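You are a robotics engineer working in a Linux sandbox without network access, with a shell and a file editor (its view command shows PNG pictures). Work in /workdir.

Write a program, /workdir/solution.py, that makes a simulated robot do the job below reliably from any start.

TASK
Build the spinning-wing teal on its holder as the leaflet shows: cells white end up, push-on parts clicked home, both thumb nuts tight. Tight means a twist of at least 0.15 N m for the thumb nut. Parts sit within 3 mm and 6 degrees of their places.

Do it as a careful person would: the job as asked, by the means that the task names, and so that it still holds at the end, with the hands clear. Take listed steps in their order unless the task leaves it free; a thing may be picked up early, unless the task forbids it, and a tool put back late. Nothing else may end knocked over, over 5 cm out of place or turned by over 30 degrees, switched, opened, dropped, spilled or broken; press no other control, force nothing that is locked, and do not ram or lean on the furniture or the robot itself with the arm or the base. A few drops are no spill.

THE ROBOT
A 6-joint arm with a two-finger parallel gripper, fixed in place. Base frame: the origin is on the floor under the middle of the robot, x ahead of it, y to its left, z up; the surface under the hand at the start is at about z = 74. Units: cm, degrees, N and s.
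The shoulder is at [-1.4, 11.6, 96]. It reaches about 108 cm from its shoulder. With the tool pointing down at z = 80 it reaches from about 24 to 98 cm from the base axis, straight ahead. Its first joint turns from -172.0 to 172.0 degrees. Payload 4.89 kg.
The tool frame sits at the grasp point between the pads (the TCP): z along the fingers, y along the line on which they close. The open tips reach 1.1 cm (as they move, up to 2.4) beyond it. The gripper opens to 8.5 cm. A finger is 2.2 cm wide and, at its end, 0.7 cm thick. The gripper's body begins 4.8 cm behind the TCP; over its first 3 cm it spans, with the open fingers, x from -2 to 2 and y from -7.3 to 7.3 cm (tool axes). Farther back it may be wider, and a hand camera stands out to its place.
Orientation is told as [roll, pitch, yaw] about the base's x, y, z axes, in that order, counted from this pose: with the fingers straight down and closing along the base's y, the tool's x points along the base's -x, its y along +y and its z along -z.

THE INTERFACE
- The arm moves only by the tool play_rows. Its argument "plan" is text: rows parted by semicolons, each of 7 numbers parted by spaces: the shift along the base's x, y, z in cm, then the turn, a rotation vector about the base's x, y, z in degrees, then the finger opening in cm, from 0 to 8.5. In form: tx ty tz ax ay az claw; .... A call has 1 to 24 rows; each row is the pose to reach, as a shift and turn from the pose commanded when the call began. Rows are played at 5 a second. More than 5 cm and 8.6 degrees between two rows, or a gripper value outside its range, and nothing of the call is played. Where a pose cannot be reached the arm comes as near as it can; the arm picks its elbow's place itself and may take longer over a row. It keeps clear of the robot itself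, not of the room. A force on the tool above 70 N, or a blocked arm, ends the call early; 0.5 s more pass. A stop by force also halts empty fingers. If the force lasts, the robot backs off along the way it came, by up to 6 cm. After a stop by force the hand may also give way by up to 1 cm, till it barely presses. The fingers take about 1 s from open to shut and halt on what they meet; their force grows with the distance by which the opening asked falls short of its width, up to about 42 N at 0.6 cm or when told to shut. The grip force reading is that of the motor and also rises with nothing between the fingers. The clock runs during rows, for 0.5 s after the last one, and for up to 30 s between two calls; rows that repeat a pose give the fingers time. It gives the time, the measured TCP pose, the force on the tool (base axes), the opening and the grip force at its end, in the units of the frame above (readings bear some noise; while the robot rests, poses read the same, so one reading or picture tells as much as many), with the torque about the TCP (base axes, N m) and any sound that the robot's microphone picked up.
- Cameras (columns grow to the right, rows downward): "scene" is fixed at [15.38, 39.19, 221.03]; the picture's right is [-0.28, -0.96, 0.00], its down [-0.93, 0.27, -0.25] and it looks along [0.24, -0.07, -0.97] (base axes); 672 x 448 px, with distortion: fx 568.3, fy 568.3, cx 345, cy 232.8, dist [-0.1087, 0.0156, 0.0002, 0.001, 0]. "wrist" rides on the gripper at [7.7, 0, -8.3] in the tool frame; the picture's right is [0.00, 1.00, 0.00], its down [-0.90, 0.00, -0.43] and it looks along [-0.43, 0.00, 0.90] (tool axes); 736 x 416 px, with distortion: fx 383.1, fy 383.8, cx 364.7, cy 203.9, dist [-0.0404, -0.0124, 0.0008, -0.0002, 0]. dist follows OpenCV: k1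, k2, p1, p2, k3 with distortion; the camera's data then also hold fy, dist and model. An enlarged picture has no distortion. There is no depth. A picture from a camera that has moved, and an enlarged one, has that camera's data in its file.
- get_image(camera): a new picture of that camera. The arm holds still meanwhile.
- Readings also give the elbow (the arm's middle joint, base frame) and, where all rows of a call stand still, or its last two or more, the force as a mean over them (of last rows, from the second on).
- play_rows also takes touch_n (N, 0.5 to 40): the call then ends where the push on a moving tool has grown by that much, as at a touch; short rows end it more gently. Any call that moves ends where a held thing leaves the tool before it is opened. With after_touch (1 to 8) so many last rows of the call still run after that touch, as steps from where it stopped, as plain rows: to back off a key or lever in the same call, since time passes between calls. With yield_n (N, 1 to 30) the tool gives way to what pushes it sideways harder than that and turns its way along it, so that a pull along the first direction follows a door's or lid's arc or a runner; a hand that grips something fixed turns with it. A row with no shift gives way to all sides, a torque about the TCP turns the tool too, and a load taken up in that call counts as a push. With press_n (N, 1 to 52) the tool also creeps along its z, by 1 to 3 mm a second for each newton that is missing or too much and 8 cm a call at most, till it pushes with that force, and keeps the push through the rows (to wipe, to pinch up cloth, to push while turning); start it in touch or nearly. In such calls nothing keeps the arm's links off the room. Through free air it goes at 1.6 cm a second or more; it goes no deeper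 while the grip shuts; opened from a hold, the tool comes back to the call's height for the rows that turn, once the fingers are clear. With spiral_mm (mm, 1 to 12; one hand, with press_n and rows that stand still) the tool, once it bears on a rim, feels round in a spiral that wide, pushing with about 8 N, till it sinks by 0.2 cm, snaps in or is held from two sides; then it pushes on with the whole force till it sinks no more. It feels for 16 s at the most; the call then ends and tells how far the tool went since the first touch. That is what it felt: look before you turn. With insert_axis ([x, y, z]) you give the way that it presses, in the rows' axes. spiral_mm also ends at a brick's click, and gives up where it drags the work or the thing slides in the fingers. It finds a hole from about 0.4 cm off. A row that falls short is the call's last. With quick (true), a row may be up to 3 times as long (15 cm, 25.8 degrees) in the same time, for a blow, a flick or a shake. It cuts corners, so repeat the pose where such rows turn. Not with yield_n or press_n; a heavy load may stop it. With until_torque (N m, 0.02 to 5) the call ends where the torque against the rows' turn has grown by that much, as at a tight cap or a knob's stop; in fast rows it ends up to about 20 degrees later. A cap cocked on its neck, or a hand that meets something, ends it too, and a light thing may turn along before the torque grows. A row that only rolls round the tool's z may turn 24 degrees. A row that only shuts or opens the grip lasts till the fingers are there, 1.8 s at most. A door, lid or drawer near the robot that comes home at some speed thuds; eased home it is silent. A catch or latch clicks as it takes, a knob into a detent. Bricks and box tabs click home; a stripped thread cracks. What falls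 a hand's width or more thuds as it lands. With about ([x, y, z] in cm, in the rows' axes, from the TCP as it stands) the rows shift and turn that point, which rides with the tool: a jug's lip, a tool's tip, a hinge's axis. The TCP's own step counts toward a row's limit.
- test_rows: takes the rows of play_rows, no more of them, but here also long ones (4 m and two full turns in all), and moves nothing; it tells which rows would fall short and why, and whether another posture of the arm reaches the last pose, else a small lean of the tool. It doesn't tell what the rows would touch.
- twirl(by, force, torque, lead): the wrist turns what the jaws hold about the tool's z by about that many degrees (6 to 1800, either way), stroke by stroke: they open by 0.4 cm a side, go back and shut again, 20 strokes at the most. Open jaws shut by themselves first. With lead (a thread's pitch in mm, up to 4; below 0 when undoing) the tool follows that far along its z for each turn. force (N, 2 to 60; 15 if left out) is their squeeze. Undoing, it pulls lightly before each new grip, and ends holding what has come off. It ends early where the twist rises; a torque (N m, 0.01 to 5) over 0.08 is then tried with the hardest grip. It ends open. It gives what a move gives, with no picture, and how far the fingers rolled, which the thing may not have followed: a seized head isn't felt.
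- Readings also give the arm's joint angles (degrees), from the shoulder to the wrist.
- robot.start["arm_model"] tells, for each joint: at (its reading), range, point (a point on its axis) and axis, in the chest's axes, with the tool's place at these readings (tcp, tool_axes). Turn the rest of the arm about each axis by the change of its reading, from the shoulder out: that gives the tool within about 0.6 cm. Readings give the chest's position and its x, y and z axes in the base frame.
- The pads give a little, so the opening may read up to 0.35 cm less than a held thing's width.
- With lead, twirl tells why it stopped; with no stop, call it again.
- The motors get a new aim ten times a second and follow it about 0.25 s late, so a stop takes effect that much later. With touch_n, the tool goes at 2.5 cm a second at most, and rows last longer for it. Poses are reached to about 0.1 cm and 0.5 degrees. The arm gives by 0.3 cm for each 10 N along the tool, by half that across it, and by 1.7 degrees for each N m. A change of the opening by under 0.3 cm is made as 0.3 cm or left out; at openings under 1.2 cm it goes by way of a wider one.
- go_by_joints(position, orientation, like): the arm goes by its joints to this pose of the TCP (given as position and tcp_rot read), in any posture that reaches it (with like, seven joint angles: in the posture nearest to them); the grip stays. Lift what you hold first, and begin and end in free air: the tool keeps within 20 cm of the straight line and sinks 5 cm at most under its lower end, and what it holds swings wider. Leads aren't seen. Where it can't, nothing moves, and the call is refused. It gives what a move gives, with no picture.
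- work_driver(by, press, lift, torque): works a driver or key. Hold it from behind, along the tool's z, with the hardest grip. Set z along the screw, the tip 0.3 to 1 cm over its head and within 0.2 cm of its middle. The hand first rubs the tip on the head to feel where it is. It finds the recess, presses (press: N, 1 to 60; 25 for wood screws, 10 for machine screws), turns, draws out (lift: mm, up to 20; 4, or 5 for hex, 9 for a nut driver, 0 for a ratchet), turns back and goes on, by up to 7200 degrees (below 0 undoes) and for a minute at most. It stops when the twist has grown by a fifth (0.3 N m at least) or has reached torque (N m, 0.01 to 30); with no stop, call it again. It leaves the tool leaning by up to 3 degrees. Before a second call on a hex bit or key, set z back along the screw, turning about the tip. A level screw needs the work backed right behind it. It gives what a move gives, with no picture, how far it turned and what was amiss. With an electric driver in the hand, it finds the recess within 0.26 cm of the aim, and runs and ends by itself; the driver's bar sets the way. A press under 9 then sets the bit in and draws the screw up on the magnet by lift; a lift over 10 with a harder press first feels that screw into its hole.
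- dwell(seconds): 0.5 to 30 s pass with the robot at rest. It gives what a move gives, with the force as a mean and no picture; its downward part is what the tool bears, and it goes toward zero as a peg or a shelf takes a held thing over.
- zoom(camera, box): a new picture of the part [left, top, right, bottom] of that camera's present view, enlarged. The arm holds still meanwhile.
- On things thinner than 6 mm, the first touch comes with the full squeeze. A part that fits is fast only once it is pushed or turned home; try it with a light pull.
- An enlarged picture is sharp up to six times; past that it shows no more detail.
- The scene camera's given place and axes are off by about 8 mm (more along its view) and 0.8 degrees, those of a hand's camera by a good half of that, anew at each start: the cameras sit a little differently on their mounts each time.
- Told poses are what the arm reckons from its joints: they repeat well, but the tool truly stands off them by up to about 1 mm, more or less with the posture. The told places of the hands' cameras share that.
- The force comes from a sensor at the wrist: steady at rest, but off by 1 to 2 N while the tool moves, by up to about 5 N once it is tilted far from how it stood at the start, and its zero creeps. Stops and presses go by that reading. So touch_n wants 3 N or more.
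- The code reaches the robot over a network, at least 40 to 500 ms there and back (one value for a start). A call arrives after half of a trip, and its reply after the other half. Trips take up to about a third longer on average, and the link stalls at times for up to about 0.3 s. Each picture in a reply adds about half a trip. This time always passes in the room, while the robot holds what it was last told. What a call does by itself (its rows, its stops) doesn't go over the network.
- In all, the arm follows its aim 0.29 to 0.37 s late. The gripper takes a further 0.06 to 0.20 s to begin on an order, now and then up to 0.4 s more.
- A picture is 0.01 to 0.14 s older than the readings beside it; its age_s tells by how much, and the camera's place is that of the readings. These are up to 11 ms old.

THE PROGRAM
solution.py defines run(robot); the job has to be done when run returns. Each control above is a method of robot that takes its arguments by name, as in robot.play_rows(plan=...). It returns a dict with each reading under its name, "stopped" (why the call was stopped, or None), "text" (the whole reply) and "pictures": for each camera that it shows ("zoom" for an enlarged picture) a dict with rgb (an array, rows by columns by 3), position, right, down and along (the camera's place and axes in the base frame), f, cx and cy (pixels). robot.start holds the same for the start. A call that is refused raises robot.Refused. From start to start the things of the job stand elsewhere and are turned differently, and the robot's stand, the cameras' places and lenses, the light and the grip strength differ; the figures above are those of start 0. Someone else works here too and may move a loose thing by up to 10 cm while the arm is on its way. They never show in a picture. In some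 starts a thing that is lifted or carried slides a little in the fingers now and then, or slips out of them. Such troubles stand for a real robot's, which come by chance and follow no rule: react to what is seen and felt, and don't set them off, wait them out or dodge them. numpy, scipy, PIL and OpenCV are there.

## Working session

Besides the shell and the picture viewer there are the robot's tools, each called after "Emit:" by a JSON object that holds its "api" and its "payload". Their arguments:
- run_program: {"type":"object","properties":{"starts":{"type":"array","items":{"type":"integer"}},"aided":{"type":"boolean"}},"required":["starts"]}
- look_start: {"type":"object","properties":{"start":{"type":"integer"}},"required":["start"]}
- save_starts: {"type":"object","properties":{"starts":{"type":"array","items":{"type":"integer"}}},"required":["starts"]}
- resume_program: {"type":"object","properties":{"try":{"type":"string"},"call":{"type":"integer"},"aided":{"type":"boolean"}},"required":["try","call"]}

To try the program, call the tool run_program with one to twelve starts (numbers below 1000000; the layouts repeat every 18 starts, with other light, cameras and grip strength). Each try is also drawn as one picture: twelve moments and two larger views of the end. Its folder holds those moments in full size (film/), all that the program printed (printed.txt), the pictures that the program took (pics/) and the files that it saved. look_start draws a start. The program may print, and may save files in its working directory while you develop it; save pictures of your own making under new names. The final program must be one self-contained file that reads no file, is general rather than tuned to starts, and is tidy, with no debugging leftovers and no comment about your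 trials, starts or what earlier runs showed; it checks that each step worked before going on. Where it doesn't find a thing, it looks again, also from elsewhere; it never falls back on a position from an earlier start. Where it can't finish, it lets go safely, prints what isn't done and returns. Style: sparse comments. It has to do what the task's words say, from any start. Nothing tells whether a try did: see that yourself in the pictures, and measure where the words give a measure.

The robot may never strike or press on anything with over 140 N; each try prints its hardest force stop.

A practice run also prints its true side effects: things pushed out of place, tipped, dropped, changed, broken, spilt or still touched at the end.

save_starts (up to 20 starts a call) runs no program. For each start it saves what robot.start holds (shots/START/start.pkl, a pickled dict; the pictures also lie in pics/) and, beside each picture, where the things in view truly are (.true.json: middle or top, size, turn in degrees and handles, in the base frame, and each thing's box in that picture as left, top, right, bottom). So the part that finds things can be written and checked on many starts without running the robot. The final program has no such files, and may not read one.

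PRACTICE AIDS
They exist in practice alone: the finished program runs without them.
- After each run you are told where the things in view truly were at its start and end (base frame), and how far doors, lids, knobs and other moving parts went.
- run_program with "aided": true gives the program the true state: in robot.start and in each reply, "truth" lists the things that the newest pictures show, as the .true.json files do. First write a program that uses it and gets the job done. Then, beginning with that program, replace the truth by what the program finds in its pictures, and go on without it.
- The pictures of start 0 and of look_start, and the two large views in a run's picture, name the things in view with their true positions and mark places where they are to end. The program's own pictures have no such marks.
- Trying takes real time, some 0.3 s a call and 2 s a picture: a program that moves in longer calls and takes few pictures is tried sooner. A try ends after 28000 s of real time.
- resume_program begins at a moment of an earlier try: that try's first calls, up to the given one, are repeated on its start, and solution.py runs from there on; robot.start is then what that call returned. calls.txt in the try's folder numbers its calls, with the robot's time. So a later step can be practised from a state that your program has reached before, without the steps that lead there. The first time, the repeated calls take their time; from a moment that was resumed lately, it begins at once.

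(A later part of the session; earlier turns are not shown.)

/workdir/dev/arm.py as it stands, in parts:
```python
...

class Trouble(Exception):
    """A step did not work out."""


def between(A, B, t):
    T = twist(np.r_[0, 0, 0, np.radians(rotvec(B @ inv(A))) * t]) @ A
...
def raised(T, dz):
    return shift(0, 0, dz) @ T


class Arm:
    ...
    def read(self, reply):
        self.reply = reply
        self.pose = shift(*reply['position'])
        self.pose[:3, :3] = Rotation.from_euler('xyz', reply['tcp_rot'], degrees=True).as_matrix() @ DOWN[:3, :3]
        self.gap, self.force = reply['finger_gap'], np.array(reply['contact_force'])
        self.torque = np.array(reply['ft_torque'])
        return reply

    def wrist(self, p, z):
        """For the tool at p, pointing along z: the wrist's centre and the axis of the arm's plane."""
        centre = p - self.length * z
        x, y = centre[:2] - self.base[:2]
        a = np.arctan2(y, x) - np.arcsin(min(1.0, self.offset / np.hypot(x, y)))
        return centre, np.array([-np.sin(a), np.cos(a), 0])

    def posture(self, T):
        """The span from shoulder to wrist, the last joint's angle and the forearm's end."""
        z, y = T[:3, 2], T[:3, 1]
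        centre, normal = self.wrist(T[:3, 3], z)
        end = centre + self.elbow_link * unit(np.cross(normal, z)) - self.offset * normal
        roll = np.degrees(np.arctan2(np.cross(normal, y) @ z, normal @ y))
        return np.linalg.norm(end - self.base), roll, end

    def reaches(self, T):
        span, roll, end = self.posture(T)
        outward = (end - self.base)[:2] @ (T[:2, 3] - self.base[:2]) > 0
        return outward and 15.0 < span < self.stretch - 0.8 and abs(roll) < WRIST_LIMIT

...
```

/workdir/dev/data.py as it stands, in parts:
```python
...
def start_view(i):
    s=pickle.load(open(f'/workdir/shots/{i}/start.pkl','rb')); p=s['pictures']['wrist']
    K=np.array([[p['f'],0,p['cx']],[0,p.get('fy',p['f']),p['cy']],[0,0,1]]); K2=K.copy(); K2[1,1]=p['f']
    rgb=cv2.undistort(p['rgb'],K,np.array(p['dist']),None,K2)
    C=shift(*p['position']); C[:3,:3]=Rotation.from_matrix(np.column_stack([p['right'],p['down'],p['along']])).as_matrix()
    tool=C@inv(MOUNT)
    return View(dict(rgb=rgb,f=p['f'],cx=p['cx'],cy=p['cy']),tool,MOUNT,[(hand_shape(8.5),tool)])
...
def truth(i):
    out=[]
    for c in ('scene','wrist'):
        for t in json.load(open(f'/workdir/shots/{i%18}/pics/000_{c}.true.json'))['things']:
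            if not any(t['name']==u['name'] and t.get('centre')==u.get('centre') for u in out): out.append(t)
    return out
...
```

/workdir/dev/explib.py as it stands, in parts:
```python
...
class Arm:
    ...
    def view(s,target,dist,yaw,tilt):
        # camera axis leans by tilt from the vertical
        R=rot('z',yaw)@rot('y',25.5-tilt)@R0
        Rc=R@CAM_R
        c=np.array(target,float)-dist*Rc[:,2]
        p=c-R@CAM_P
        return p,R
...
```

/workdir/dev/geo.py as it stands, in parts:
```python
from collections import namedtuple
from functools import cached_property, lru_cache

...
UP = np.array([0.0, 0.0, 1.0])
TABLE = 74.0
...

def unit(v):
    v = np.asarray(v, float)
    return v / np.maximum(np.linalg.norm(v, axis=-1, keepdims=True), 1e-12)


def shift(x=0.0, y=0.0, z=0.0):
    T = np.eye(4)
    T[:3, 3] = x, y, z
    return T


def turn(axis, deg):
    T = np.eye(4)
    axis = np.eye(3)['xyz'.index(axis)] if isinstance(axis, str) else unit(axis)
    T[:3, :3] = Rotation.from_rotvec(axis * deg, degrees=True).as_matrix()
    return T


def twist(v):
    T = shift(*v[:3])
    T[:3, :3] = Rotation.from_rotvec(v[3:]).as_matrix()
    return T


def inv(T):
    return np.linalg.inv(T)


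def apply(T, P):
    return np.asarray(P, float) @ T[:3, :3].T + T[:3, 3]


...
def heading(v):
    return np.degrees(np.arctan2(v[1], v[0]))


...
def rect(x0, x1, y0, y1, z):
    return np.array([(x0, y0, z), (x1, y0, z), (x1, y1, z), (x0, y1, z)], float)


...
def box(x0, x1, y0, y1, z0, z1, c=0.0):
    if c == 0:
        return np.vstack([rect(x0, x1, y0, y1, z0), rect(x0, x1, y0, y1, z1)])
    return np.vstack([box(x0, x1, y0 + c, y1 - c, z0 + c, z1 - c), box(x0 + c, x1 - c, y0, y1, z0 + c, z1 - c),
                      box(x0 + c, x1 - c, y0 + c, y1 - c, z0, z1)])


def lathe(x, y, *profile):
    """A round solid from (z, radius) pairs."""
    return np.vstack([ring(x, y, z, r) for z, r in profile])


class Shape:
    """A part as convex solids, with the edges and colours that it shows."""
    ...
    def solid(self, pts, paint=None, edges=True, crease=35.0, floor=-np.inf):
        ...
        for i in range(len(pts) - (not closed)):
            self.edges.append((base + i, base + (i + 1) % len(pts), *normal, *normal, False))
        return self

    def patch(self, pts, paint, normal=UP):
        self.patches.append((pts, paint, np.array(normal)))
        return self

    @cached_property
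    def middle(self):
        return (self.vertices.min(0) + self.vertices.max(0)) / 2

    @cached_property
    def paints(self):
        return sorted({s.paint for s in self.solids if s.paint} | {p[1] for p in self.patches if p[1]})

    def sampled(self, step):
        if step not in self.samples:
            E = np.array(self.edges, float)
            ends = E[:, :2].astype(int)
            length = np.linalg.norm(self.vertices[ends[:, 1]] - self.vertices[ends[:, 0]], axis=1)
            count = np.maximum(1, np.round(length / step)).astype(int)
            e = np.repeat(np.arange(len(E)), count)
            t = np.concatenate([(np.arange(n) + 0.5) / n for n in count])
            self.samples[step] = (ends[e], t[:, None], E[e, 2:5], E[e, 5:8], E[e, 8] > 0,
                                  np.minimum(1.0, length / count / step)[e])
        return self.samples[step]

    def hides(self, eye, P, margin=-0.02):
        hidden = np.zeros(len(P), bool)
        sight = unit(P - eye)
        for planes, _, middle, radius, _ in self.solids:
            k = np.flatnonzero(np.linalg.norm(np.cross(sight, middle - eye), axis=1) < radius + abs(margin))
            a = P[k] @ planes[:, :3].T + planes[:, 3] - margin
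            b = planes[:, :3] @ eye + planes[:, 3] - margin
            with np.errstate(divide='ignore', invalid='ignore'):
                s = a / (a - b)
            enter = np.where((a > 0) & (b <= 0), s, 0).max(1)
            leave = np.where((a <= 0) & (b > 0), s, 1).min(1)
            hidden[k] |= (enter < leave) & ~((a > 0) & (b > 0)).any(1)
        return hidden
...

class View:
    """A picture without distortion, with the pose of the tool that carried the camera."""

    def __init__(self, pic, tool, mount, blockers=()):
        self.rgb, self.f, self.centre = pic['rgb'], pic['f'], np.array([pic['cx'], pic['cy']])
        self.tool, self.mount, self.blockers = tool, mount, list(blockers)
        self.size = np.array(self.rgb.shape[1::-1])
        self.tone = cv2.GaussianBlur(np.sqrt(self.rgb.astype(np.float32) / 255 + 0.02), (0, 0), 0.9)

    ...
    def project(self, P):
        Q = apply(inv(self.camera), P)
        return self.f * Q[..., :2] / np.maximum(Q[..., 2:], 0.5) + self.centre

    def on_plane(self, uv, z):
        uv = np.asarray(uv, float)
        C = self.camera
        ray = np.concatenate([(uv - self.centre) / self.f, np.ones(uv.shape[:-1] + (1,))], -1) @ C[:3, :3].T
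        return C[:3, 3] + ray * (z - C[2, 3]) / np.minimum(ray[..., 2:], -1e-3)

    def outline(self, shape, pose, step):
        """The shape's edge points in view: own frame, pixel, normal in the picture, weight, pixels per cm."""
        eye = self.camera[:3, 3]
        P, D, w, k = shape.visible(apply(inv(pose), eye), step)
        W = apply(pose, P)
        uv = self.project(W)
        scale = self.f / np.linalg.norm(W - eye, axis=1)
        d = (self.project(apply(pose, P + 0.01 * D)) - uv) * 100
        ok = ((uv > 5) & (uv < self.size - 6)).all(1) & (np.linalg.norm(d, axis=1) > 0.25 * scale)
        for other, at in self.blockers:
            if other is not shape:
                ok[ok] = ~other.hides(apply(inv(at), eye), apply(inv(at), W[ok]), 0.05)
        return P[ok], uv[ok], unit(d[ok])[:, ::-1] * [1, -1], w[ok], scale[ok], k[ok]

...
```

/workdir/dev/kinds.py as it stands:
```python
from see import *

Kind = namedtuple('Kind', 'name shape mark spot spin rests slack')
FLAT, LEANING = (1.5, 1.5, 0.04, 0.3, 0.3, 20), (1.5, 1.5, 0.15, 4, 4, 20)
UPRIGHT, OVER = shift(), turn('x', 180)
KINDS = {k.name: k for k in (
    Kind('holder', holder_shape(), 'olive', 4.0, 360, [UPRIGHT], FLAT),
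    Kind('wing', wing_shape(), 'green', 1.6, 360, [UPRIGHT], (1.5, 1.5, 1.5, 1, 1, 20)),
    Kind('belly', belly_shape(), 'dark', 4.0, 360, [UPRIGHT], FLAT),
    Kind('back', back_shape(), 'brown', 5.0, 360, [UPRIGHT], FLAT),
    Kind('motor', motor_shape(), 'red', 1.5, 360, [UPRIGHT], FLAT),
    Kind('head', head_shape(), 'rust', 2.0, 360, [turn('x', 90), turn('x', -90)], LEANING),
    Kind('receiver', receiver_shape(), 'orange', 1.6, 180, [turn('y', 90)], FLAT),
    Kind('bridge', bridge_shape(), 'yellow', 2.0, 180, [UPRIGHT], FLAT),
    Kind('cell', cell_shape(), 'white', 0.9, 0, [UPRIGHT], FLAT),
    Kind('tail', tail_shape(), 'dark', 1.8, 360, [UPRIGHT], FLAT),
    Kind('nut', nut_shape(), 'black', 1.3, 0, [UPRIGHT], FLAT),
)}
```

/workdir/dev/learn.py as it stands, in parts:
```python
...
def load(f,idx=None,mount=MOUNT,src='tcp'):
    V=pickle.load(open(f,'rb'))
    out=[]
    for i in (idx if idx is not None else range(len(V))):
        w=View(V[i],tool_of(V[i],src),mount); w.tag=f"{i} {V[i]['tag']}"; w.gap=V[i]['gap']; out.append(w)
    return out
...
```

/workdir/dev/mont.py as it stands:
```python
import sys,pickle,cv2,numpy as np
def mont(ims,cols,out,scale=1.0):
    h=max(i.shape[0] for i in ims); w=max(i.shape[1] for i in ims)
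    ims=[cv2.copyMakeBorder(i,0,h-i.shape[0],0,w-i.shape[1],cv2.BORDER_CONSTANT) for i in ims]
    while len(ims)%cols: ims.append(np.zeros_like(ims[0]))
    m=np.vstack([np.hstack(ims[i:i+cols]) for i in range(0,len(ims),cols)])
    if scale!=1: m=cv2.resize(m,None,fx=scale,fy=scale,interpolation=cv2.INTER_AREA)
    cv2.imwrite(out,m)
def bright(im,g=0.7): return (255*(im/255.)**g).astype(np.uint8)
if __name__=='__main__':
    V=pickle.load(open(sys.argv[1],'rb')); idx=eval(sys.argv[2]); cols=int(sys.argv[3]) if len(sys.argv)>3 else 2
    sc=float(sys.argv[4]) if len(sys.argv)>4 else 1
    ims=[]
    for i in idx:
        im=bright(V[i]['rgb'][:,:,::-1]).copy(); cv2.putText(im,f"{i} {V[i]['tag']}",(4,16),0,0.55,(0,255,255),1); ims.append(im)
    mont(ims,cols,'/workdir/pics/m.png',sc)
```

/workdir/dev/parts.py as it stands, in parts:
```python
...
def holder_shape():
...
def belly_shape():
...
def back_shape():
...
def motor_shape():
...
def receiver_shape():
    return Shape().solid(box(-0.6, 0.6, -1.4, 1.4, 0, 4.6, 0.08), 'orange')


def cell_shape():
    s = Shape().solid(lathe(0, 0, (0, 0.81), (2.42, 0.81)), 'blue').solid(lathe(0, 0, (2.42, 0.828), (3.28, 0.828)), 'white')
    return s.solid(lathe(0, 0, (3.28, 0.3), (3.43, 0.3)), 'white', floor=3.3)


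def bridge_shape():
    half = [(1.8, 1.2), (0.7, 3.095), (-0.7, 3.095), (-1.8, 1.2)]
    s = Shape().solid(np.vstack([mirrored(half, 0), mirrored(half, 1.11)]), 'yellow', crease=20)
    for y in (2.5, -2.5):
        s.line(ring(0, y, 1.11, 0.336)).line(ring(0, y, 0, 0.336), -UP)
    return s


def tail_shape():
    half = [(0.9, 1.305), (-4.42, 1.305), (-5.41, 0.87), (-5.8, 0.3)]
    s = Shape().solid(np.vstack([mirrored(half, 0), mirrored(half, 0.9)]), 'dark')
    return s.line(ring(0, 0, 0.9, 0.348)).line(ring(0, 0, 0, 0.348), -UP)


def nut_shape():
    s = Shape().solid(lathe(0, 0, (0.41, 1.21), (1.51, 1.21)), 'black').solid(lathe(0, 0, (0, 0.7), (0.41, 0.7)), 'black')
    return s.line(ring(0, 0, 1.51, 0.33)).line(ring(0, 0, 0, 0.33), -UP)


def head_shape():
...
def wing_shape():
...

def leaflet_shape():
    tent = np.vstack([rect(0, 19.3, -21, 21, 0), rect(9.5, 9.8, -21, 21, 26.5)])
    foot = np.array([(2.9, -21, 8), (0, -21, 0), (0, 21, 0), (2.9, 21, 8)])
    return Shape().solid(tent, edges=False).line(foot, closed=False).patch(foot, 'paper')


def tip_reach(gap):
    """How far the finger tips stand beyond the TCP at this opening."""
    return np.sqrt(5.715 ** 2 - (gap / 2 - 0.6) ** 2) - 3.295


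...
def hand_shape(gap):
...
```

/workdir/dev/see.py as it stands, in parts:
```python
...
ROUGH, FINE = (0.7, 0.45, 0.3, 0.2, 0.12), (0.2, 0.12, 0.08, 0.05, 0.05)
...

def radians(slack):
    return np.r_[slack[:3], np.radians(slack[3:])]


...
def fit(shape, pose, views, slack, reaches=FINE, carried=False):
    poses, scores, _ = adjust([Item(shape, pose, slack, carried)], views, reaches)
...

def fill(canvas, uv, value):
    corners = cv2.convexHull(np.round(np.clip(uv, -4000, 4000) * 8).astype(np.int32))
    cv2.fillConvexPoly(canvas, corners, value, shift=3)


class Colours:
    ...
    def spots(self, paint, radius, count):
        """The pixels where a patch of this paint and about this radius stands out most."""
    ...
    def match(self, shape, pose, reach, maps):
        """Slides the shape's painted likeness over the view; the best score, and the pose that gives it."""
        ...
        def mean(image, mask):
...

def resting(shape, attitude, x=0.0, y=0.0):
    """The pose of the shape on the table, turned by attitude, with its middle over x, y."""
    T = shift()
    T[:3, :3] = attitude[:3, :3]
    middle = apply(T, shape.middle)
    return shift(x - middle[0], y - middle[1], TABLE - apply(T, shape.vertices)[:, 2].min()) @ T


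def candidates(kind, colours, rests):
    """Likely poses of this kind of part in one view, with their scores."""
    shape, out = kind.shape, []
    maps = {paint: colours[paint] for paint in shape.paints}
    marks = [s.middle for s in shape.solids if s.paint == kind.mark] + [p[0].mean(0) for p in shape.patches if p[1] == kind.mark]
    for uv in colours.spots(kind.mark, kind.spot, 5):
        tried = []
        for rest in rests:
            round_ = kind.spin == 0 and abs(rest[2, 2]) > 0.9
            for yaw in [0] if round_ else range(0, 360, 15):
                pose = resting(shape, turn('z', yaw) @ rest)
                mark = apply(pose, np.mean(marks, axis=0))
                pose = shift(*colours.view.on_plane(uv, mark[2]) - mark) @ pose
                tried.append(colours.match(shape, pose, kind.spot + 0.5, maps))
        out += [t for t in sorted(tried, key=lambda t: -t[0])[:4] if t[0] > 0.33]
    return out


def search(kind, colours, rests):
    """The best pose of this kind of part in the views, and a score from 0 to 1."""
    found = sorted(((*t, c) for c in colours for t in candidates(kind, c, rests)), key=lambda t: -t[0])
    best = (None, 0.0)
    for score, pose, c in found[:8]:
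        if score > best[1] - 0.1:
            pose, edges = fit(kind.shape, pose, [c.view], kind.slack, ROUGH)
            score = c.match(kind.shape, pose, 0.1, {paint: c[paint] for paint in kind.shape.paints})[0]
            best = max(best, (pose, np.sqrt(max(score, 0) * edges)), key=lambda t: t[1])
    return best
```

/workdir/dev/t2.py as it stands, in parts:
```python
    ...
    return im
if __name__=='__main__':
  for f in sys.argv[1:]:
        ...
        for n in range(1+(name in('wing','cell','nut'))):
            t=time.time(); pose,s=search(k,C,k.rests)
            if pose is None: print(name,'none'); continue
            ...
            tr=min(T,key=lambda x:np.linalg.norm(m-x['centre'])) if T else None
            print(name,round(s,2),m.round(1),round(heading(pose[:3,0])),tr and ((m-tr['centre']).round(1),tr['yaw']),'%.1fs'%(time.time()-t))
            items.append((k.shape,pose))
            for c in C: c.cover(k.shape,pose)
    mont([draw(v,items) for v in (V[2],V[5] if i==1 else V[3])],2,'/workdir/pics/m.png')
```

View /workdir/pics/m.png

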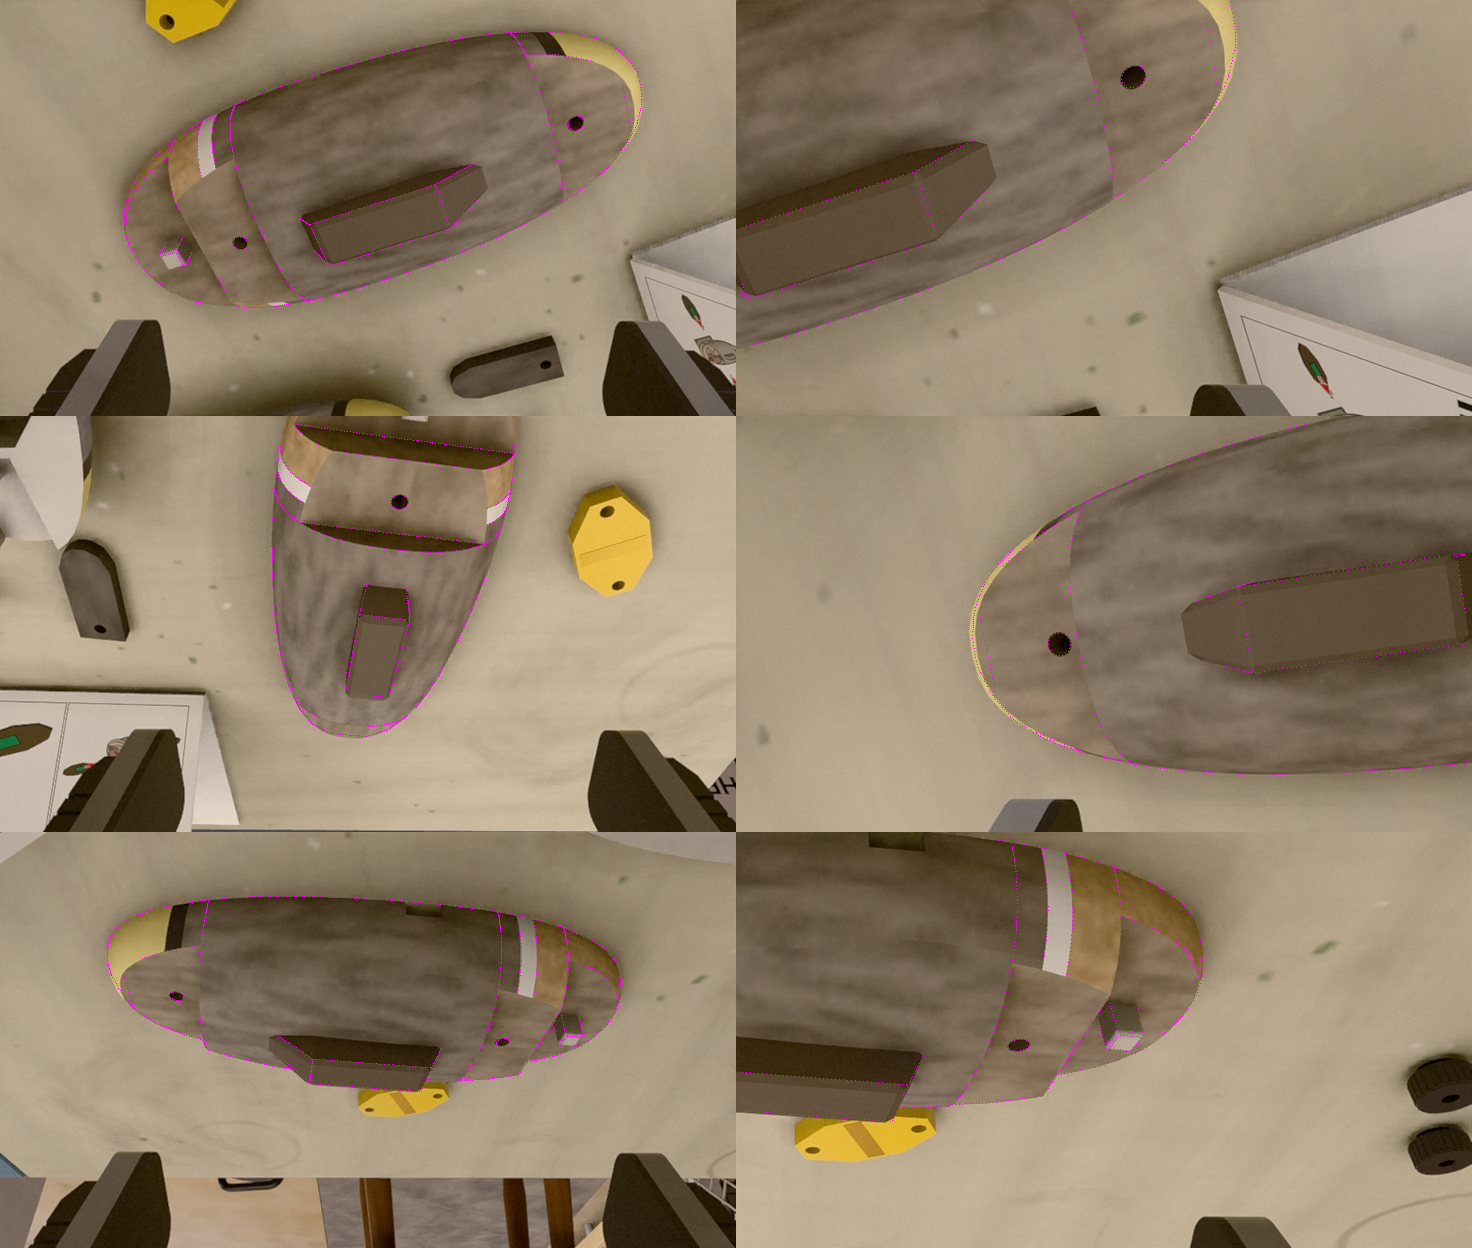

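```bash
cd /workdir/dev && python3 - <<'E'
s=open('see.py').read()
i=s.index('def resting')
s=s[:i]+'''def resting(shape, attitude, x=0.0, y=0.0):
    """The pose of the shape on the table, turned and lifted by attitude, with its middle over x, y."""
    middle, low = apply(attitude, shape.middle), (shape.vertices @ attitude[2, :3]).min()
    return shift(x - middle[0], y - middle[1], TABLE - low) @ attitude


def spun(shape, pose, yaw):
    about = shift(*apply(pose, shape.middle))
    return about @ turn('z', yaw) @ inv(about) @ pose


def candidates(kind, colours, rests):
    """Likely poses of this kind of part in one view, with their scores."""
    shape, out = kind.shape, []
    maps = {paint: colours[paint] for paint in shape.paints}
    marks = [s.middle for s in shape.solids if s.paint == kind.mark]
    marks += [pts.mean(0) for pts, paint, _ in shape.patches if paint == kind.mark]
    for uv in colours.spots(kind.mark, kind.spot, 5):
        for rest in rests:
            tried = []
            for yaw in [0] if kind.round and abs(rest[2, 2]) > 0.9 else range(0, 360, 15):
                pose = resting(shape, turn('z', yaw) @ rest)
                mark = apply(pose, np.mean(marks, axis=0))
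                pose = shift(*colours.view.on_plane(uv, mark[2]) - mark) @ pose
                tried.append(colours.match(shape, pose, 0.7 * kind.spot + 0.6, maps))
            out.append(max(tried, key=first))
    return [t for t in out if t[0] > 0.3]


def search(kind, colours, rests):
    """A score from 0 to 1 for the best pose of this kind of part in the views, and that pose."""
    shape, best = kind.shape, (0.0, None)
    found = sorted(((*t, c) for c in colours for t in candidates(kind, c, rests)), key=first, reverse=True)
    for score, start, c in found[:6]:
        maps = {paint: c[paint] for paint in shape.paints}
        for end in (0, 180) if score > 0.85 * best[0] else ():
            score, pose = max((c.match(shape, spun(shape, start, end + yaw), 1.2, maps) for yaw in range(-9, 10, 3)),
                              key=first)
            if score > 0.75 * best[0]:
                pose, edges = fit(shape, pose, [c.view], kind.slack, ROUGH)
                best = max(best, (max(0.0, c.match(shape, pose, 0.1, maps)[0]) ** 0.35 * edges ** 0.65, pose), key=first)
    return best


def find_leaflet(shape, colours, holder):
    """The pose of the leaflet's foot, which stands somewhere behind the holder."""
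    best = (0.0, None)
    for c in colours:
        maps = {'paper': c['paper']}
        for yaw in range(-15, 16, 5):
            pose = shift(*apply(holder, (-17, 0, 0))[:2], TABLE) @ turn('z', yaw)
            for reach in (10, 3):
                score, pose = c.match(shape, pose, reach, maps)
            best = max(best, (score, pose), key=first)
    if best[0] < 0.2:
        raise Trouble('the leaflet was not found')
    return fit(shape, best[1], [c.view for c in colours], (3, 3, 0.05, 0.3, 0.3, 6), (2, 1.5, 1, 0.7, 0.5, 0.3))[0]
'''
s=s.replace("def radians(slack)","def first(pair):\n    return pair[0]\n\n\ndef radians(slack)")
open('see.py','w').write(s)
a=open('arm.py').read()
a=a.replace('''class Trouble(Exception):
    """A step did not work out."""


''','')
open('arm.py','w').write(a)
g=open('geo.py').read()
g=g.replace('''def unit(v)''','''class Trouble(Exception):
    """A step did not work out."""


def unit(v)''')
open('geo.py','w').write(g)
k=open('kinds.py').read()
k=k.replace('spot spin','spot round').replace(', 360,',', False,').replace(', 180, [',', False, [').replace(', 0, [UP',', True, [UP').replace("[UPRIGHT], (1.5, 1.5, 1.5, 1, 1, 20)","[shift(0, 0, 1.3)], FLAT")
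open('kinds.py','w').write(k)
t=open('t2.py').read()
t=t.replace('pose,s=search','s,pose=search').replace("    mont([draw","    L=leaflet_shape(); t=time.time(); P=find_leaflet(L,C,items[0][1]); print('leaflet',P[:3,3].round(1),round(heading(P[:3,0])),time.time()-t); items.append((L,P))\n    mont([draw")
t=t.replace("print(name,round(s,2),m.round(1),round(heading(pose[:3,0])),tr and ((m-tr['centre']).round(1),tr['yaw']),'%.1fs'%(time.time()-t))","print(name,round(s,2),round(heading(pose[:3,0])),tr and (round(np.linalg.norm(m-tr['centre']),1),tr['yaw']),'%.1fs'%(time.time()-t),end=' | ')").replace("round(np.linalg.norm(m-tr['centre']),1)","round(float(np.linalg.norm(m-tr['centre'])),1)")
open('t2.py','w').write(t)
E
python3 t2.py ../runs/007_start17/survey.pkl ../runs/007_start1/survey.pkl
```

```text
holder 0.91 180 None 1.2s | wing 0.88 89 (0.7, 0.0) 1.4s | wing 0.86 84 (0.8, -6.0) 0.4s | belly 0.83 -12 (0.7, -12.0) 4.5s | back 0.53 83 (0.3, 81.0) 3.4s | motor 0.76 -92 (0.8, -92.0) 0.8s | head 0.84 -81 (0.6, -82.0) 1.6s | receiver 0.94 -129 (0.8, 36.0) 0.3s | bridge 0.94 111 (0.8, 112.0) 0.5s | cell 0.83 174 (1.2, -100.0) 0.2s | cell 0.68 1 (0.7, -21.0) 0.1s | tail 0.97 34 (0.9, 34.0) 0.9s | nut 0.91 -7 (0.6, -40.0) 0.1s | nut 0.89 -3 (0.8, -130.0) 0.1s | leaflet [88.9 11.6 74. ] 16 0.46253132820129395
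holder 0.86 -180 None 1.2s | wing 0.88 92 (0.4, 1.0) 1.0s | wing 0.84 91 (0.2, 0.0) 0.4s | belly 0.79 -75 (0.5, -76.0) 3.9s | back 0.58 -176 (1.6, -179.0) 2.9s | motor 0.73 -128 (0.8, -129.0) 0.9s | head 0.81 95 (1.0, 97.0) 1.4s | receiver 0.89 170 (0.5, 171.0) 0.2s | bridge 0.89 169 (0.8, -11.0) 0.6s | cell 0.66 -1 (0.9, -128.0) 0.2s | cell 0.65 179 (1.0, -125.0) 0.1s | tail 0.94 -86 (0.7, -86.0) 0.8s | nut 0.95 -9 (0.5, 16.0) 0.1s | nut 0.91 6 (0.6, -54.0) 0.1s | leaflet [87.4 17.1 74. ] 3 0.411454439163208
```

View /workdir/pics/m.png

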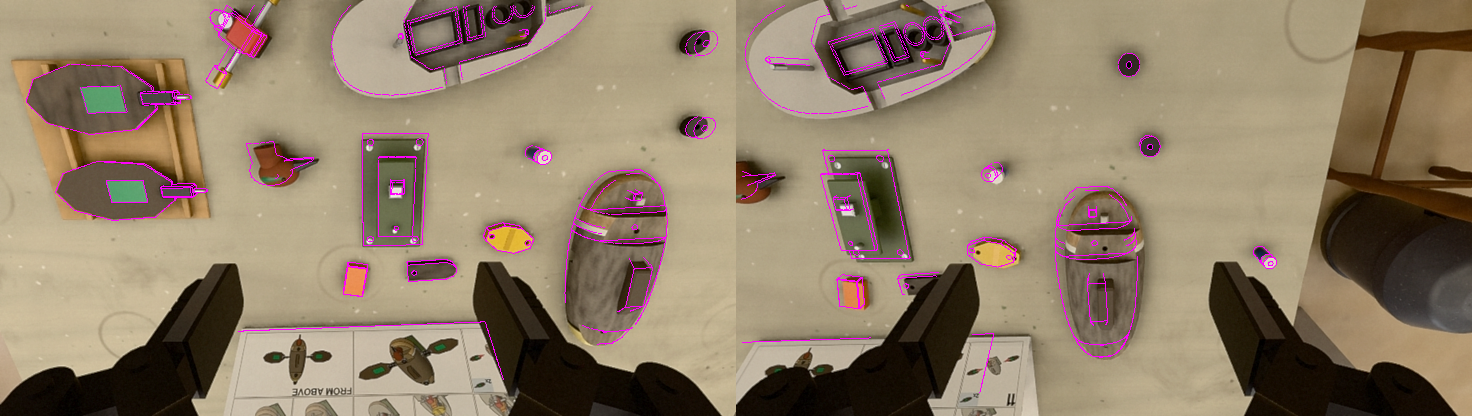

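```bash
cd /workdir/dev && python3 - <<'E'
s=open('see.py').read()
s=s.replace('''def fill(canvas''','''def scan(shape, pose, view, spans, carried=False):
    """The pose, on a grid of these spans (cm, degrees) round the given one, that best meets the view's edges."""
    frame = view.tool if carried else np.eye(4)
    P, uv, normal, weight, scale, _ = view.outline(shape, frame @ pose, 0.2)
    if len(P) < 10:
        return pose
    keep = np.random.default_rng(0).choice(len(P), 220, p=weight / weight.sum())
    middle = apply(pose, shape.middle)
    P, normal, spans = apply(pose, P[keep]) - middle, normal[keep] @ [1, 1j], radians(spans)
    sizes = spans * np.repeat([1, np.linalg.norm(P, axis=1).mean()], 3)
    grain = max(0.05, 1 / np.median(scale), (np.prod(2 * sizes[sizes > 0]) / 6000) ** (1 / (sizes > 0).sum()))
    grid = np.stack(np.meshgrid(*[np.linspace(-s, s, 2 * int(k / grain + 0.5) + 1) * (k > grain / 2)
                                  for s, k in zip(spans, sizes)]), -1).reshape(-1, 6)
    moved = P @ Rotation.from_rotvec(grid[:, 3:]).as_matrix().transpose(0, 2, 1) + grid[:, None, :3] + middle
    met = view.at(view.grain(0.35 * grain * np.median(scale)), apply(frame, moved)) @ np.conj(normal) ** 2
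    return shift(*middle) @ twist(grid[met.real.argmax()]) @ shift(*-middle) @ pose


def fill(canvas''')
i=s.index('def search')
s=s[:i]+'''def search(kind, colours, rests):
    """A score from 0 to 1 for the best pose of this kind of part in the views, and that pose."""
    shape, best = kind.shape, (0.0, None)
    found = sorted(((*t, c) for c in colours for t in candidates(kind, c, rests)), key=first, reverse=True)
    for rough, start, c in found[:6]:
        maps = {paint: c[paint] for paint in shape.paints}
        for end in (0, 180) if rough > 0.85 * best[0] else ():
            score, pose = c.match(shape, spun(shape, start, end), 1.5, maps)
            if score > 0.75 * rough:
                span = 0.3 * kind.spot + 0.3
                pose = scan(shape, pose, c.view, (span, span, 0, 0, 0, 14))
                pose, edges = fit(shape, pose, [c.view], kind.slack, ROUGH[2:])
                score = max(0.0, c.match(shape, pose, 0.1, maps)[0])
                best = max(best, (score ** 0.35 * edges ** 0.65, pose), key=first)
    return best


def find_leaflet(colours, holder):
    """The pose of the leaflet's foot, where paper meets table somewhere behind the holder."""
    sheet = [(0.36 * z, y, z) for y in np.linspace(-20.5, 20.5, 22) for z in (0.3, 0.9)]
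    sheet += [(0.36 * z, y, z) for y in (-20.5, 20.5) for z in range(2, 8)]
    beside = [(x, y, 0) for y in np.linspace(-20.5, 20.5, 22) for x in (-0.5, -1.1)]
    beside += [(0.36 * z, y, z) for y in (-23, 23) for z in range(2, 8)]
    grid = np.stack(np.meshgrid(np.arange(10, 32, 0.5), np.arange(-20, 20, 1.0), 0), -1).reshape(-1, 3) + holder[:3, 3]
    best = (0.0, None)
    for yaw in range(-16, 17, 2):
        P = apply(turn('z', yaw), sheet + beside) + grid[:, None]
        shows = sum(c.view.at(c['paper'] - 0.5 * c.free, P) for c in colours)
        level = np.clip(shows, -0.5, 0.5) @ np.repeat([1, -1], len(sheet)) / len(sheet)
        best = max(best, (level.max(), shift(*grid[level.argmax()]) @ turn('z', yaw)), key=first)
    return best
'''
open('see.py','w').write(s)
g=open('geo.py').read()
g=g.replace('''    def outline(self''','''    def at(self, image, P):
        """The image's values where these points show, and 0 for those out of view."""
        uv = np.clip(np.rint(self.project(P)), -1, self.size).astype(int) + 1
        return np.pad(image, 1)[uv[..., 1], uv[..., 0]]

    def grain(self, blur):
        """Each pixel's edge direction as a complex number of twice its angle and of size 0 to 1."""
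        slope = cv2.Sobel(self.tone, -1, 1, 0) + 1j * cv2.Sobel(self.tone, -1, 0, 1)
        square = (slope ** 2).sum(2)
        x, y, size = (cv2.GaussianBlur(k, (0, 0), max(blur, 0.5)) for k in (square.real, square.imag, abs(square)))
        return (x + 1j * y) / (size + 0.02 / max(blur, 1))

    def outline(self''')
open('geo.py','w').write(g)
p=open('parts.py').read()
i=p.index('def leaflet_shape'); j=p.index('def tip_reach')
p=p[:i]+'''def leaflet_shape():
    return Shape().solid(np.vstack([rect(0, 19.3, -21.5, 21.5, 0), rect(9.4, 9.9, -21.5, 21.5, 26.5)]))


'''+p[j:]
open('parts.py','w').write(p)
t=open('t2.py').read()
t=t.replace("P=find_leaflet(L,C,items[0][1]); print('leaflet',","s,P=find_leaflet(C,items[0][1]); print('leaflet',round(s,2),")
open('t2.py','w').write(t)
E
python3 t2.py ../runs/007_start1/survey.pkl ../runs/007_start17/survey.pkl
```

```text
holder 0.85 -180 None 2.6s | wing 0.87 92 (0.4, 1.0) 1.3s | wing 0.84 91 (0.2, 0.0) 0.5s | belly 0.74 -75 (0.6, -76.0) 4.6s | back 0.71 -180 (1.4, -179.0) 4.6s | motor 0.73 -128 (0.8, -129.0) 1.0s | head 0.78 97 (0.4, 97.0) 1.8s | receiver 0.89 171 (0.5, 171.0) 0.2s | bridge 0.89 169 (0.8, -11.0) 0.8s | cell 0.66 178 (1.0, -125.0) 0.3s | cell 0.65 -174 (0.9, -128.0) 0.2s | tail 0.94 -86 (0.7, -86.0) 1.0s | nut 0.95 0 (0.5, 16.0) 0.3s | nut 0.92 0 (0.6, -54.0) 0.2s | leaflet 0.87 [87.1 22.8 74. ] 2 0.7939574718475342
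holder 0.91 180 None 2.0s | wing 0.87 90 (0.7, 0.0) 1.6s | wing 0.85 84 (0.8, -6.0) 0.5s | belly 0.83 -12 (0.7, -12.0) 5.1s | back 0.73 82 (0.8, 81.0) 4.1s | motor 0.76 -92 (0.8, -92.0) 0.7s | head 0.84 -81 (0.6, -82.0) 1.6s | receiver 0.94 -129 (0.8, 36.0) 0.4s | bridge 0.94 111 (0.8, 112.0) 0.6s | cell 0.82 8 (1.2, -100.0) 0.2s | cell 0.69 -178 (0.7, -21.0) 0.1s | tail 0.97 34 (0.9, 34.0) 1.4s | nut 0.91 1 (0.6, -40.0) 0.2s | nut 0.89 2 (0.8, -130.0) 0.2s | leaflet 0.95 [81.5 11.3 74. ] -4 0.7807855606079102
```

```bash
cd /workdir/dev && python3 - <<'E'
g=open('geo.py').read()
g=g.replace('''    def sampled(self, step):''','''    @cached_property
    def skin(self):
        """Points along all edges of the solids."""
        out = []
        for solid in self.solids:
            faces = ConvexHull(solid.points).simplices
            out.append(solid.points)
            for a, b in solid.points[np.unique(np.sort(np.vstack([faces[:, :2], faces[:, 1:], faces[:, ::2]])), axis=0)]:
                out.append(np.linspace(a, b, int(np.linalg.norm(b - a) / max(0.35, solid.radius / 8)) + 2)[1:-1])
        P = np.vstack(out)
        return P[np.unique((P / 0.25).round(), axis=0, return_index=True)[1]]

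    @cached_property
    def radius(self):
        return np.linalg.norm(self.vertices - self.middle, axis=1).max()

    def within(self, P, margin):
        P = P[np.linalg.norm(P - self.middle, axis=1) < self.radius + margin]
        for planes, _, middle, radius, _ in self.solids if len(P) else ():
            near = P[np.linalg.norm(P - middle, axis=1) < radius + margin]
            if ((near @ planes[:, :3].T + planes[:, 3]).max(1) < margin).any():
                return True
        return False

    def sampled(self, step):''')
g=g.replace('''class View:''','''def collides(shape, pose, others, margin):
    """Whether the shape comes within margin of any of the other shapes, given with their poses."""
    for other, at in others:
        T = inv(at) @ pose
        if np.linalg.norm(apply(T, shape.middle) - other.middle) < shape.radius + other.radius + margin:
            if other.within(apply(T, shape.skin), margin) or shape.within(apply(inv(T), other.skin), margin):
                return True
    return False


def lowest(shape, pose):
    return (shape.vertices @ pose[2, :3]).min() + pose[2, 3]


class View:''')
open('geo.py','w').write(g)
p=open('parts.py').read()
p+='''

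def body_shape():
    """The gripper behind its fingers, the camera and the wrist."""
    s = Shape().solid(box(-2, 2, -7.3, 7.3, -9.5, -4.8)).solid(lathe(0, 0, (-7.5, 3.9), (-15, 4.2), (-30, 5.5)))
    side = [(6.5, -8.8), (8.9, -7.6), (10, -10), (7.7, -11.2), (3, -15), (3, -13)]
    return s.solid(np.array([(x, y, z) for x, z in side for y in (-4.7, 4.7)]))
'''
open('parts.py','w').write(p)
E
cat > kinds.py <<'E'
from see import *

# A hold is a place to pinch a part: the point between the pads, the line on which they close,
# the width there, the room to leave on each side, and how far the tips may go past the point.
Hold = namedtuple('Hold', 'point across width room depths')
Grip = namedtuple('Grip', 'tool width room cost')
X, Y = np.eye(3)[:2]
UPRIGHT, OVER = shift(), turn('x', 180)
ON_X, ON_Y = [turn('y', 90), turn('y', -90)], [turn('x', 90), turn('x', -90)]
FLAT, LEANING = (1.5, 1.5, 0.05, 0.3, 0.3, 20), (1.5, 1.5, 0.15, 4, 4, 20)


class Kind:
    """What is known of one kind of part.

    mark and spot: the colour that shows it up, and that patch's radius. rests: the ways it can lie, of which
    the first `usual` are looked for first. alike: turns that leave it the same. lean: how far the tool may
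    lean when it puts the part in."""

    def __init__(self, name, shape, mark, spot, rests, holds=(), usual=1, alike=(), lean=0, slack=FLAT):
        self.name, self.shape, self.mark, self.spot, self.rests, self.holds = name, shape, mark, spot, rests, holds
        self.usual, self.alike, self.lean, self.slack = rests[:usual], [UPRIGHT, *alike], lean, slack
        self.round = len(alike) > 4

    def grip(self, hold, angle, flip, depth, side=0.0):
        """The tool's pose in the part's frame; at angle 0 it comes from above."""
        y = -np.array(hold.across) * flip
        z = apply(turn(hold.across, angle), -UP if abs(y[2]) < 0.5 else -X)
        tool = shift(*hold.point)
        tool[:3, :3] = np.column_stack([np.cross(y, z), y, z])
        cost = 8 * abs(side) + 12 * (hold.depths[0] - depth) + 25 * self.holds.index(hold)
        return Grip(tool @ shift(side, 0, depth - tip_reach(hold.width)), hold.width, hold.room, cost)

    @cached_property
    def grips(self):
        return [self.grip(hold, angle, flip, depth, side) for hold in self.holds for angle in range(0, 360, 9)
                for flip in (1, -1) for depth in hold.depths for side in (0, 0.6, -0.6)]

    @cached_property
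    def final_grips(self):
        hold = self.holds[0]
        return [self.grip(hold, angle, flip, hold.depths[0] - 0.011 * abs(angle))
                for angle in range(-self.lean, self.lean + 1, 5) for flip in (1, -1)]


ROUND = [turn('z', a) for a in range(15, 360, 15)]
HALF = [turn('z', 180)]
KINDS = {k.name: k for k in (
    Kind('holder', holder_shape(), 'olive', 4.0, [UPRIGHT]),
    Kind('wing', wing_shape(), 'green', 1.6, [shift(0, 0, 1.3)], [Hold((-1.4, 0, 0), (0, 1, 0), 1.4, 0.5, (0.55,))]),
    Kind('belly', belly_shape(), 'dark', 4.0, [UPRIGHT], [Hold((1.4, 0, 1.9), (0, 1, 0), 3.5, 0.25, (0.36,))], lean=20),
    Kind('back', back_shape(), 'brown', 5.0, [UPRIGHT], [Hold((-0.3, 0, 5.7), (0, 1, 0), 2.22, 0.7, (0.62,))], lean=30),
    Kind('motor', motor_shape(), 'red', 1.5, [UPRIGHT, *ON_X],
         [Hold((0, 0, 3.8), (0, 1, 0), 2.8, 0.6, (0.6, 0.35))], lean=10),
    Kind('head', head_shape(), 'rust', 2.0, [*ON_Y, UPRIGHT],
         [Hold((0.87, 0, 3.4), (0, 1, 0), 3.4, 0.7, (0.9,)), Hold((2.15, 0, 2.9), (1, 0, 0), 7.75, 0.37, (1.0, 0.6))],
         usual=2, slack=LEANING),
    Kind('receiver', receiver_shape(), 'orange', 1.6, [ON_X[0], UPRIGHT, ON_Y[0]],
         [Hold((0, 0, 3.6), (0, 1, 0), 2.8, 0.6, (0.9, 0.45, 0.25)), Hold((0, 0, 3.4), (1, 0, 0), 1.2, 0.6, (0.9, 0.45))],
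         alike=[*HALF, *(shift(0, 0, 4.6) @ turn(axis, 180) for axis in 'xy')]),
    Kind('bridge', bridge_shape(), 'yellow', 2.0, [UPRIGHT, OVER, *ON_X],
         [Hold((0, 0, 0.6), (0, 1, 0), 6.19, 0.5, (0.42, 0.25))], alike=HALF),
    Kind('cell', cell_shape(), 'white', 0.9, [UPRIGHT, ON_X[0], OVER],
         [Hold((0, 0, 2.85), (0, 1, 0), 1.65, 0.5, (0.6, 0.35)), Hold((0, 0, 1.7), (0, 1, 0), 1.62, 0.5, (0.9, 0.45))],
         alike=ROUND),
    Kind('tail', tail_shape(), 'dark', 1.8, [UPRIGHT, OVER, *ON_Y],
         [Hold((-2.2, 0, 0.55), (0, 1, 0), 2.61, 0.5, (0.25,))]),
    Kind('nut', nut_shape(), 'black', 1.3, [UPRIGHT, OVER, ON_X[0]],
         [Hold((0, 0, 0.96), (0, 1, 0), 2.4, 0.5, (0.5, 0.3))], alike=ROUND),
)}
E
cat > plan.py <<'E'
from arm import *
from kinds import *

BODY = body_shape()


def hand_hits(tool, gap, others, margin):
    fingers = hand_shape(round(gap, 1))
    return (lowest(BODY, tool) < TABLE + 0.6 or collides(fingers, tool, others, margin)
            or collides(BODY, tool, others, margin + 0.4))


def tilt(T):
    """How far the tool leans from straight down."""
    return np.degrees(np.arccos(np.clip(-T[2, 2], -1, 1)))


def backed(T, distance):
    return T @ shift(0, 0, -distance)


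class Planner:
    """Chooses grips, and places to set a part down where it has to be taken anew."""

    def __init__(self, arm, others):
        self.arm, self.others = arm, others

    def near_enough(self, pose, grip):
        T = pose @ grip.tool
        return (T[2, 2] < -0.55 and lowest(hand_shape(round(grip.width, 1)), T) > TABLE + 0.08
                and self.arm.reaches(T) and self.arm.reaches(raised(T, 2)) and self.arm.reaches(backed(T, 5)))

    def clear(self, kind, pose, grip, margin=0.25):
        T, gap = pose @ grip.tool, grip.width + 2 * grip.room
        return (not any(hand_hits(backed(T, d), gap, self.others, margin) for d in (0, 2.5, 5))
                and not hand_hits(T, gap, [(kind.shape, pose)], -0.05))

    def effort(self, pose, grip):
        T = pose @ grip.tool
        return grip.cost + tilt(T) ** 2 / 40 + abs(self.arm.posture(T)[1]) / 12 + 12 * max(0.0, -T[2, 0])

    def ranked(self, kind, pose, grips):
        """Ways to take the part, best first, as its pose (one of those that are alike) and the grip."""
        ways = [(pose @ S, g) for S in kind.alike for g in grips if (pose[2] @ S @ g.tool)[2] < -0.55]
        return sorted((w for w in ways if self.near_enough(*w)), key=lambda w: self.effort(*w))

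    def direct(self, kind, pose, grips):
        """A way to take the part with one of these grips, or None."""
        ways = self.ranked(kind, pose, grips)
        return next((w for margin in (0.7, 0.2) for w in ways if self.clear(kind, *w, margin)), None)

    def regrasp(self, kind, pose, grips, spots):
        """A way to take the part, and a pose to leave it in that is nearer to allowing one of these grips."""
        now = max((pose @ S)[2, 2] for S in kind.alike)
        ways, clear = self.ranked(kind, pose, kind.grips), {}
        for rest in sorted(kind.rests, key=lambda r: -r[2, 2]):
            rest = resting(kind.shape, rest @ shift() if rest[2, 3] == 0 else UPRIGHT)
            pairs = [(i, tilt(rest @ g.tool)) for i, (_, g) in enumerate(ways)
                     if lowest(hand_shape(round(g.width, 1)), rest @ g.tool) > TABLE + 0.12]
            pairs = sorted((p for p in pairs if p[1] < 56), key=lambda p: self.effort(*ways[p[0]]) + p[1] ** 2 / 40)
            if rest[2, 2] < min(now + 0.3, 0.9):
                break
            usable = (i for i, _ in pairs if clear.setdefault(i, self.clear(kind, *ways[i])))
            for i in islice(usable, 6):
                for new in self.places(kind, rest, ways[i][1], spots):
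                    if rest[2, 2] < 0.9 or self.direct(kind, new, grips):
                        return *ways[i], new
        raise Trouble(f'there is no way to take the {kind.name}')

    def places(self, kind, rest, grip, spots):
        for x, y in spots:
            poses = [shift(x, y) @ turn('z', yaw) @ rest for yaw in range(0, 360, 15)]
            for pose in sorted((p for p in poses if self.near_enough(p, grip)), key=lambda p: self.effort(p, grip)):
                if not collides(kind.shape, pose, self.others, 1.0) and self.clear(kind, pose, grip, 0.7):
                    yield pose
E
sed -i 's/^from functools import cached_property, lru_cache/from functools import cached_property, lru_cache\nfrom itertools import islice/' geo.py
cat > t3.py <<'E'
from data import *
from plan import *
import time
class R: pass
def world(i):
    out=[]
    for t in truth(i):
        n=t['name'].split(); name='motor' if 'motor' in n else next((k for k in KINDS if k in n),None)
        if name is None: continue
        k=KINDS[name]; yaw=t['yaw']; rest=k.rests[0]
        if name=='wing': yaw+=90
        if name=='receiver': yaw+=90
        out.append((k,resting(k.shape,turn('z',yaw)@rest,*t['centre'][:2])))
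    return out
if __name__=='__main__':
  for i in map(int,sys.argv[1:]):
    r=R(); r.start=pickle.load(open(f'/workdir/shots/{i}/start.pkl','rb')); arm=Arm(r); W=world(i)
    wy=[p for k,p in W if k.name=='wing']; print(i,end=': ')
    order='belly motor receiver cell bridge tail back nut head wing'.split(); W.sort(key=lambda w:order.index(w[0].name))
    for n,(k,p) in enumerate(W):
        t=time.time(); P=Planner(arm,[(a.shape,b) for a,b in W[n+1:]]); fg=[g for g in k.final_grips if g.tool[0,0]>0 or k.name=='wing']
        w=P.direct(k,p,fg)
        if w:
            if tilt(w[0]@w[1].tool)>1: print(k.name,'lean',round(tilt(w[0]@w[1].tool)),end=' | ')
            continue
        try:
            a,g,new=P.regrasp(k,p,fg,[apply(p,k.shape.middle)[:2],(50,35),(45,10),(60,45),(45,50)])
            print(k.name,apply(p,k.shape.middle)[:2].round(),'%d>%d w%.1f c%d %.0fs'%(tilt(a@g.tool),tilt(new@g.tool),g.width,g.cost,time.time()-t),end=' | ')
        except Trouble as e: print('FAIL',k.name,apply(p,k.shape.middle)[:2].round(),round(heading(p[:3,0])),end=' | ')
    print()
E
time python3 t3.py $(seq 0 17)
```

```text
0: receiver [70.  2.] 44>45 w2.8 c10 0s | head [57.  5.] 44>45 w7.8 c25 0s | 
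1: receiver [79. 19.] 44>45 w2.8 c10 0s | cell [73. 77.] 26>26 w1.6 c0 1s | head [62. 11.] 44>45 w7.8 c25 0s | 
2: receiver [66. 12.] 44>45 w2.8 c10 0s | cell [53. 81.] 8>8 w1.6 c0 1s | nut [63. 72.] 8>8 w2.4 c0 0s | nut [67. 77.] 17>17 w2.4 c0 0s | FAIL head [80. 21.] 91 | 
3: receiver [56. 19.] 44>45 w2.8 c10 0s | back lean 30 | nut [82. 55.] 9>8 w2.4 c0 0s | head [80. 35.] 44>45 w7.8 c25 0s | 
4: receiver [76. 16.] 44>45 w2.8 c10 0s | head [75. -9.] 44>45 w7.8 c25 0s | 
5: receiver [ 35. -12.] 44>45 w2.8 c10 0s | tail [37.  4.] 0>0 w2.6 c0 0s | nut [70. 67.] 8>8 w2.4 c0 0s | head [69.  8.] 44>45 w7.8 c25 0s | 
6: receiver [46. -8.] 44>45 w2.8 c10 0s | head [76.  8.] 44>45 w7.8 c25 0s | 
7: receiver [45.  3.] 44>45 w2.8 c10 0s | head [78. -7.] 44>45 w7.8 c25 0s | 
8: receiver [66. 31.] 45>45 w2.8 c10 0s | head [60. -3.] 44>45 w7.8 c25 0s | 
9: receiver [65. 11.] 44>45 w2.8 c10 0s | tail [ 40. -15.] 0>0 w2.6 c0 0s | nut [80. 56.] 8>8 w2.4 c0 0s | head [75. 34.] 44>45 w7.8 c25 0s | 
10: receiver [36. 25.] 44>45 w2.8 c10 0s | head [71. 14.] 44>45 w7.8 c25 0s | 
11: receiver [66. 13.] 44>45 w2.8 c10 0s | bridge [62. 74.] 9>8 w6.2 c2 0s | head [77.  2.] 44>45 w7.8 c25 0s | 
12: receiver [57.  3.] 44>45 w2.8 c10 0s | head [ 77. -16.] 44>45 w7.8 c25 0s | 
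13: belly lean 5 | receiver [ 32. -12.] 44>45 w2.8 c10 0s | tail [57. -8.] 0>0 w2.6 c0 0s | head [38.  7.] 44>45 w7.8 c25 0s | 
14: receiver [59. 10.] 44>45 w2.8 c10 0s | nut [65. 73.] 8>8 w2.4 c0 0s | head [73.  2.] 44>45 w7.8 c25 0s | 
15: receiver [66. 20.] 36>53 w2.8 c12 0s | head [64. 28.] 44>45 w7.8 c25 0s | 
16: receiver [66. -0.] 44>45 w2.8 c10 0s | head [68. 28.] 44>45 w7.8 c25 0s | 
17: receiver [61. 10.] 44>45 w2.8 c10 0s | nut [82. 58.] 8>8 w2.4 c0 0s | head [69. 10.] 44>45 w7.8 c25 0s | 
real	0m9.479s
user	0m9.199s
sys	0m0.197s
```

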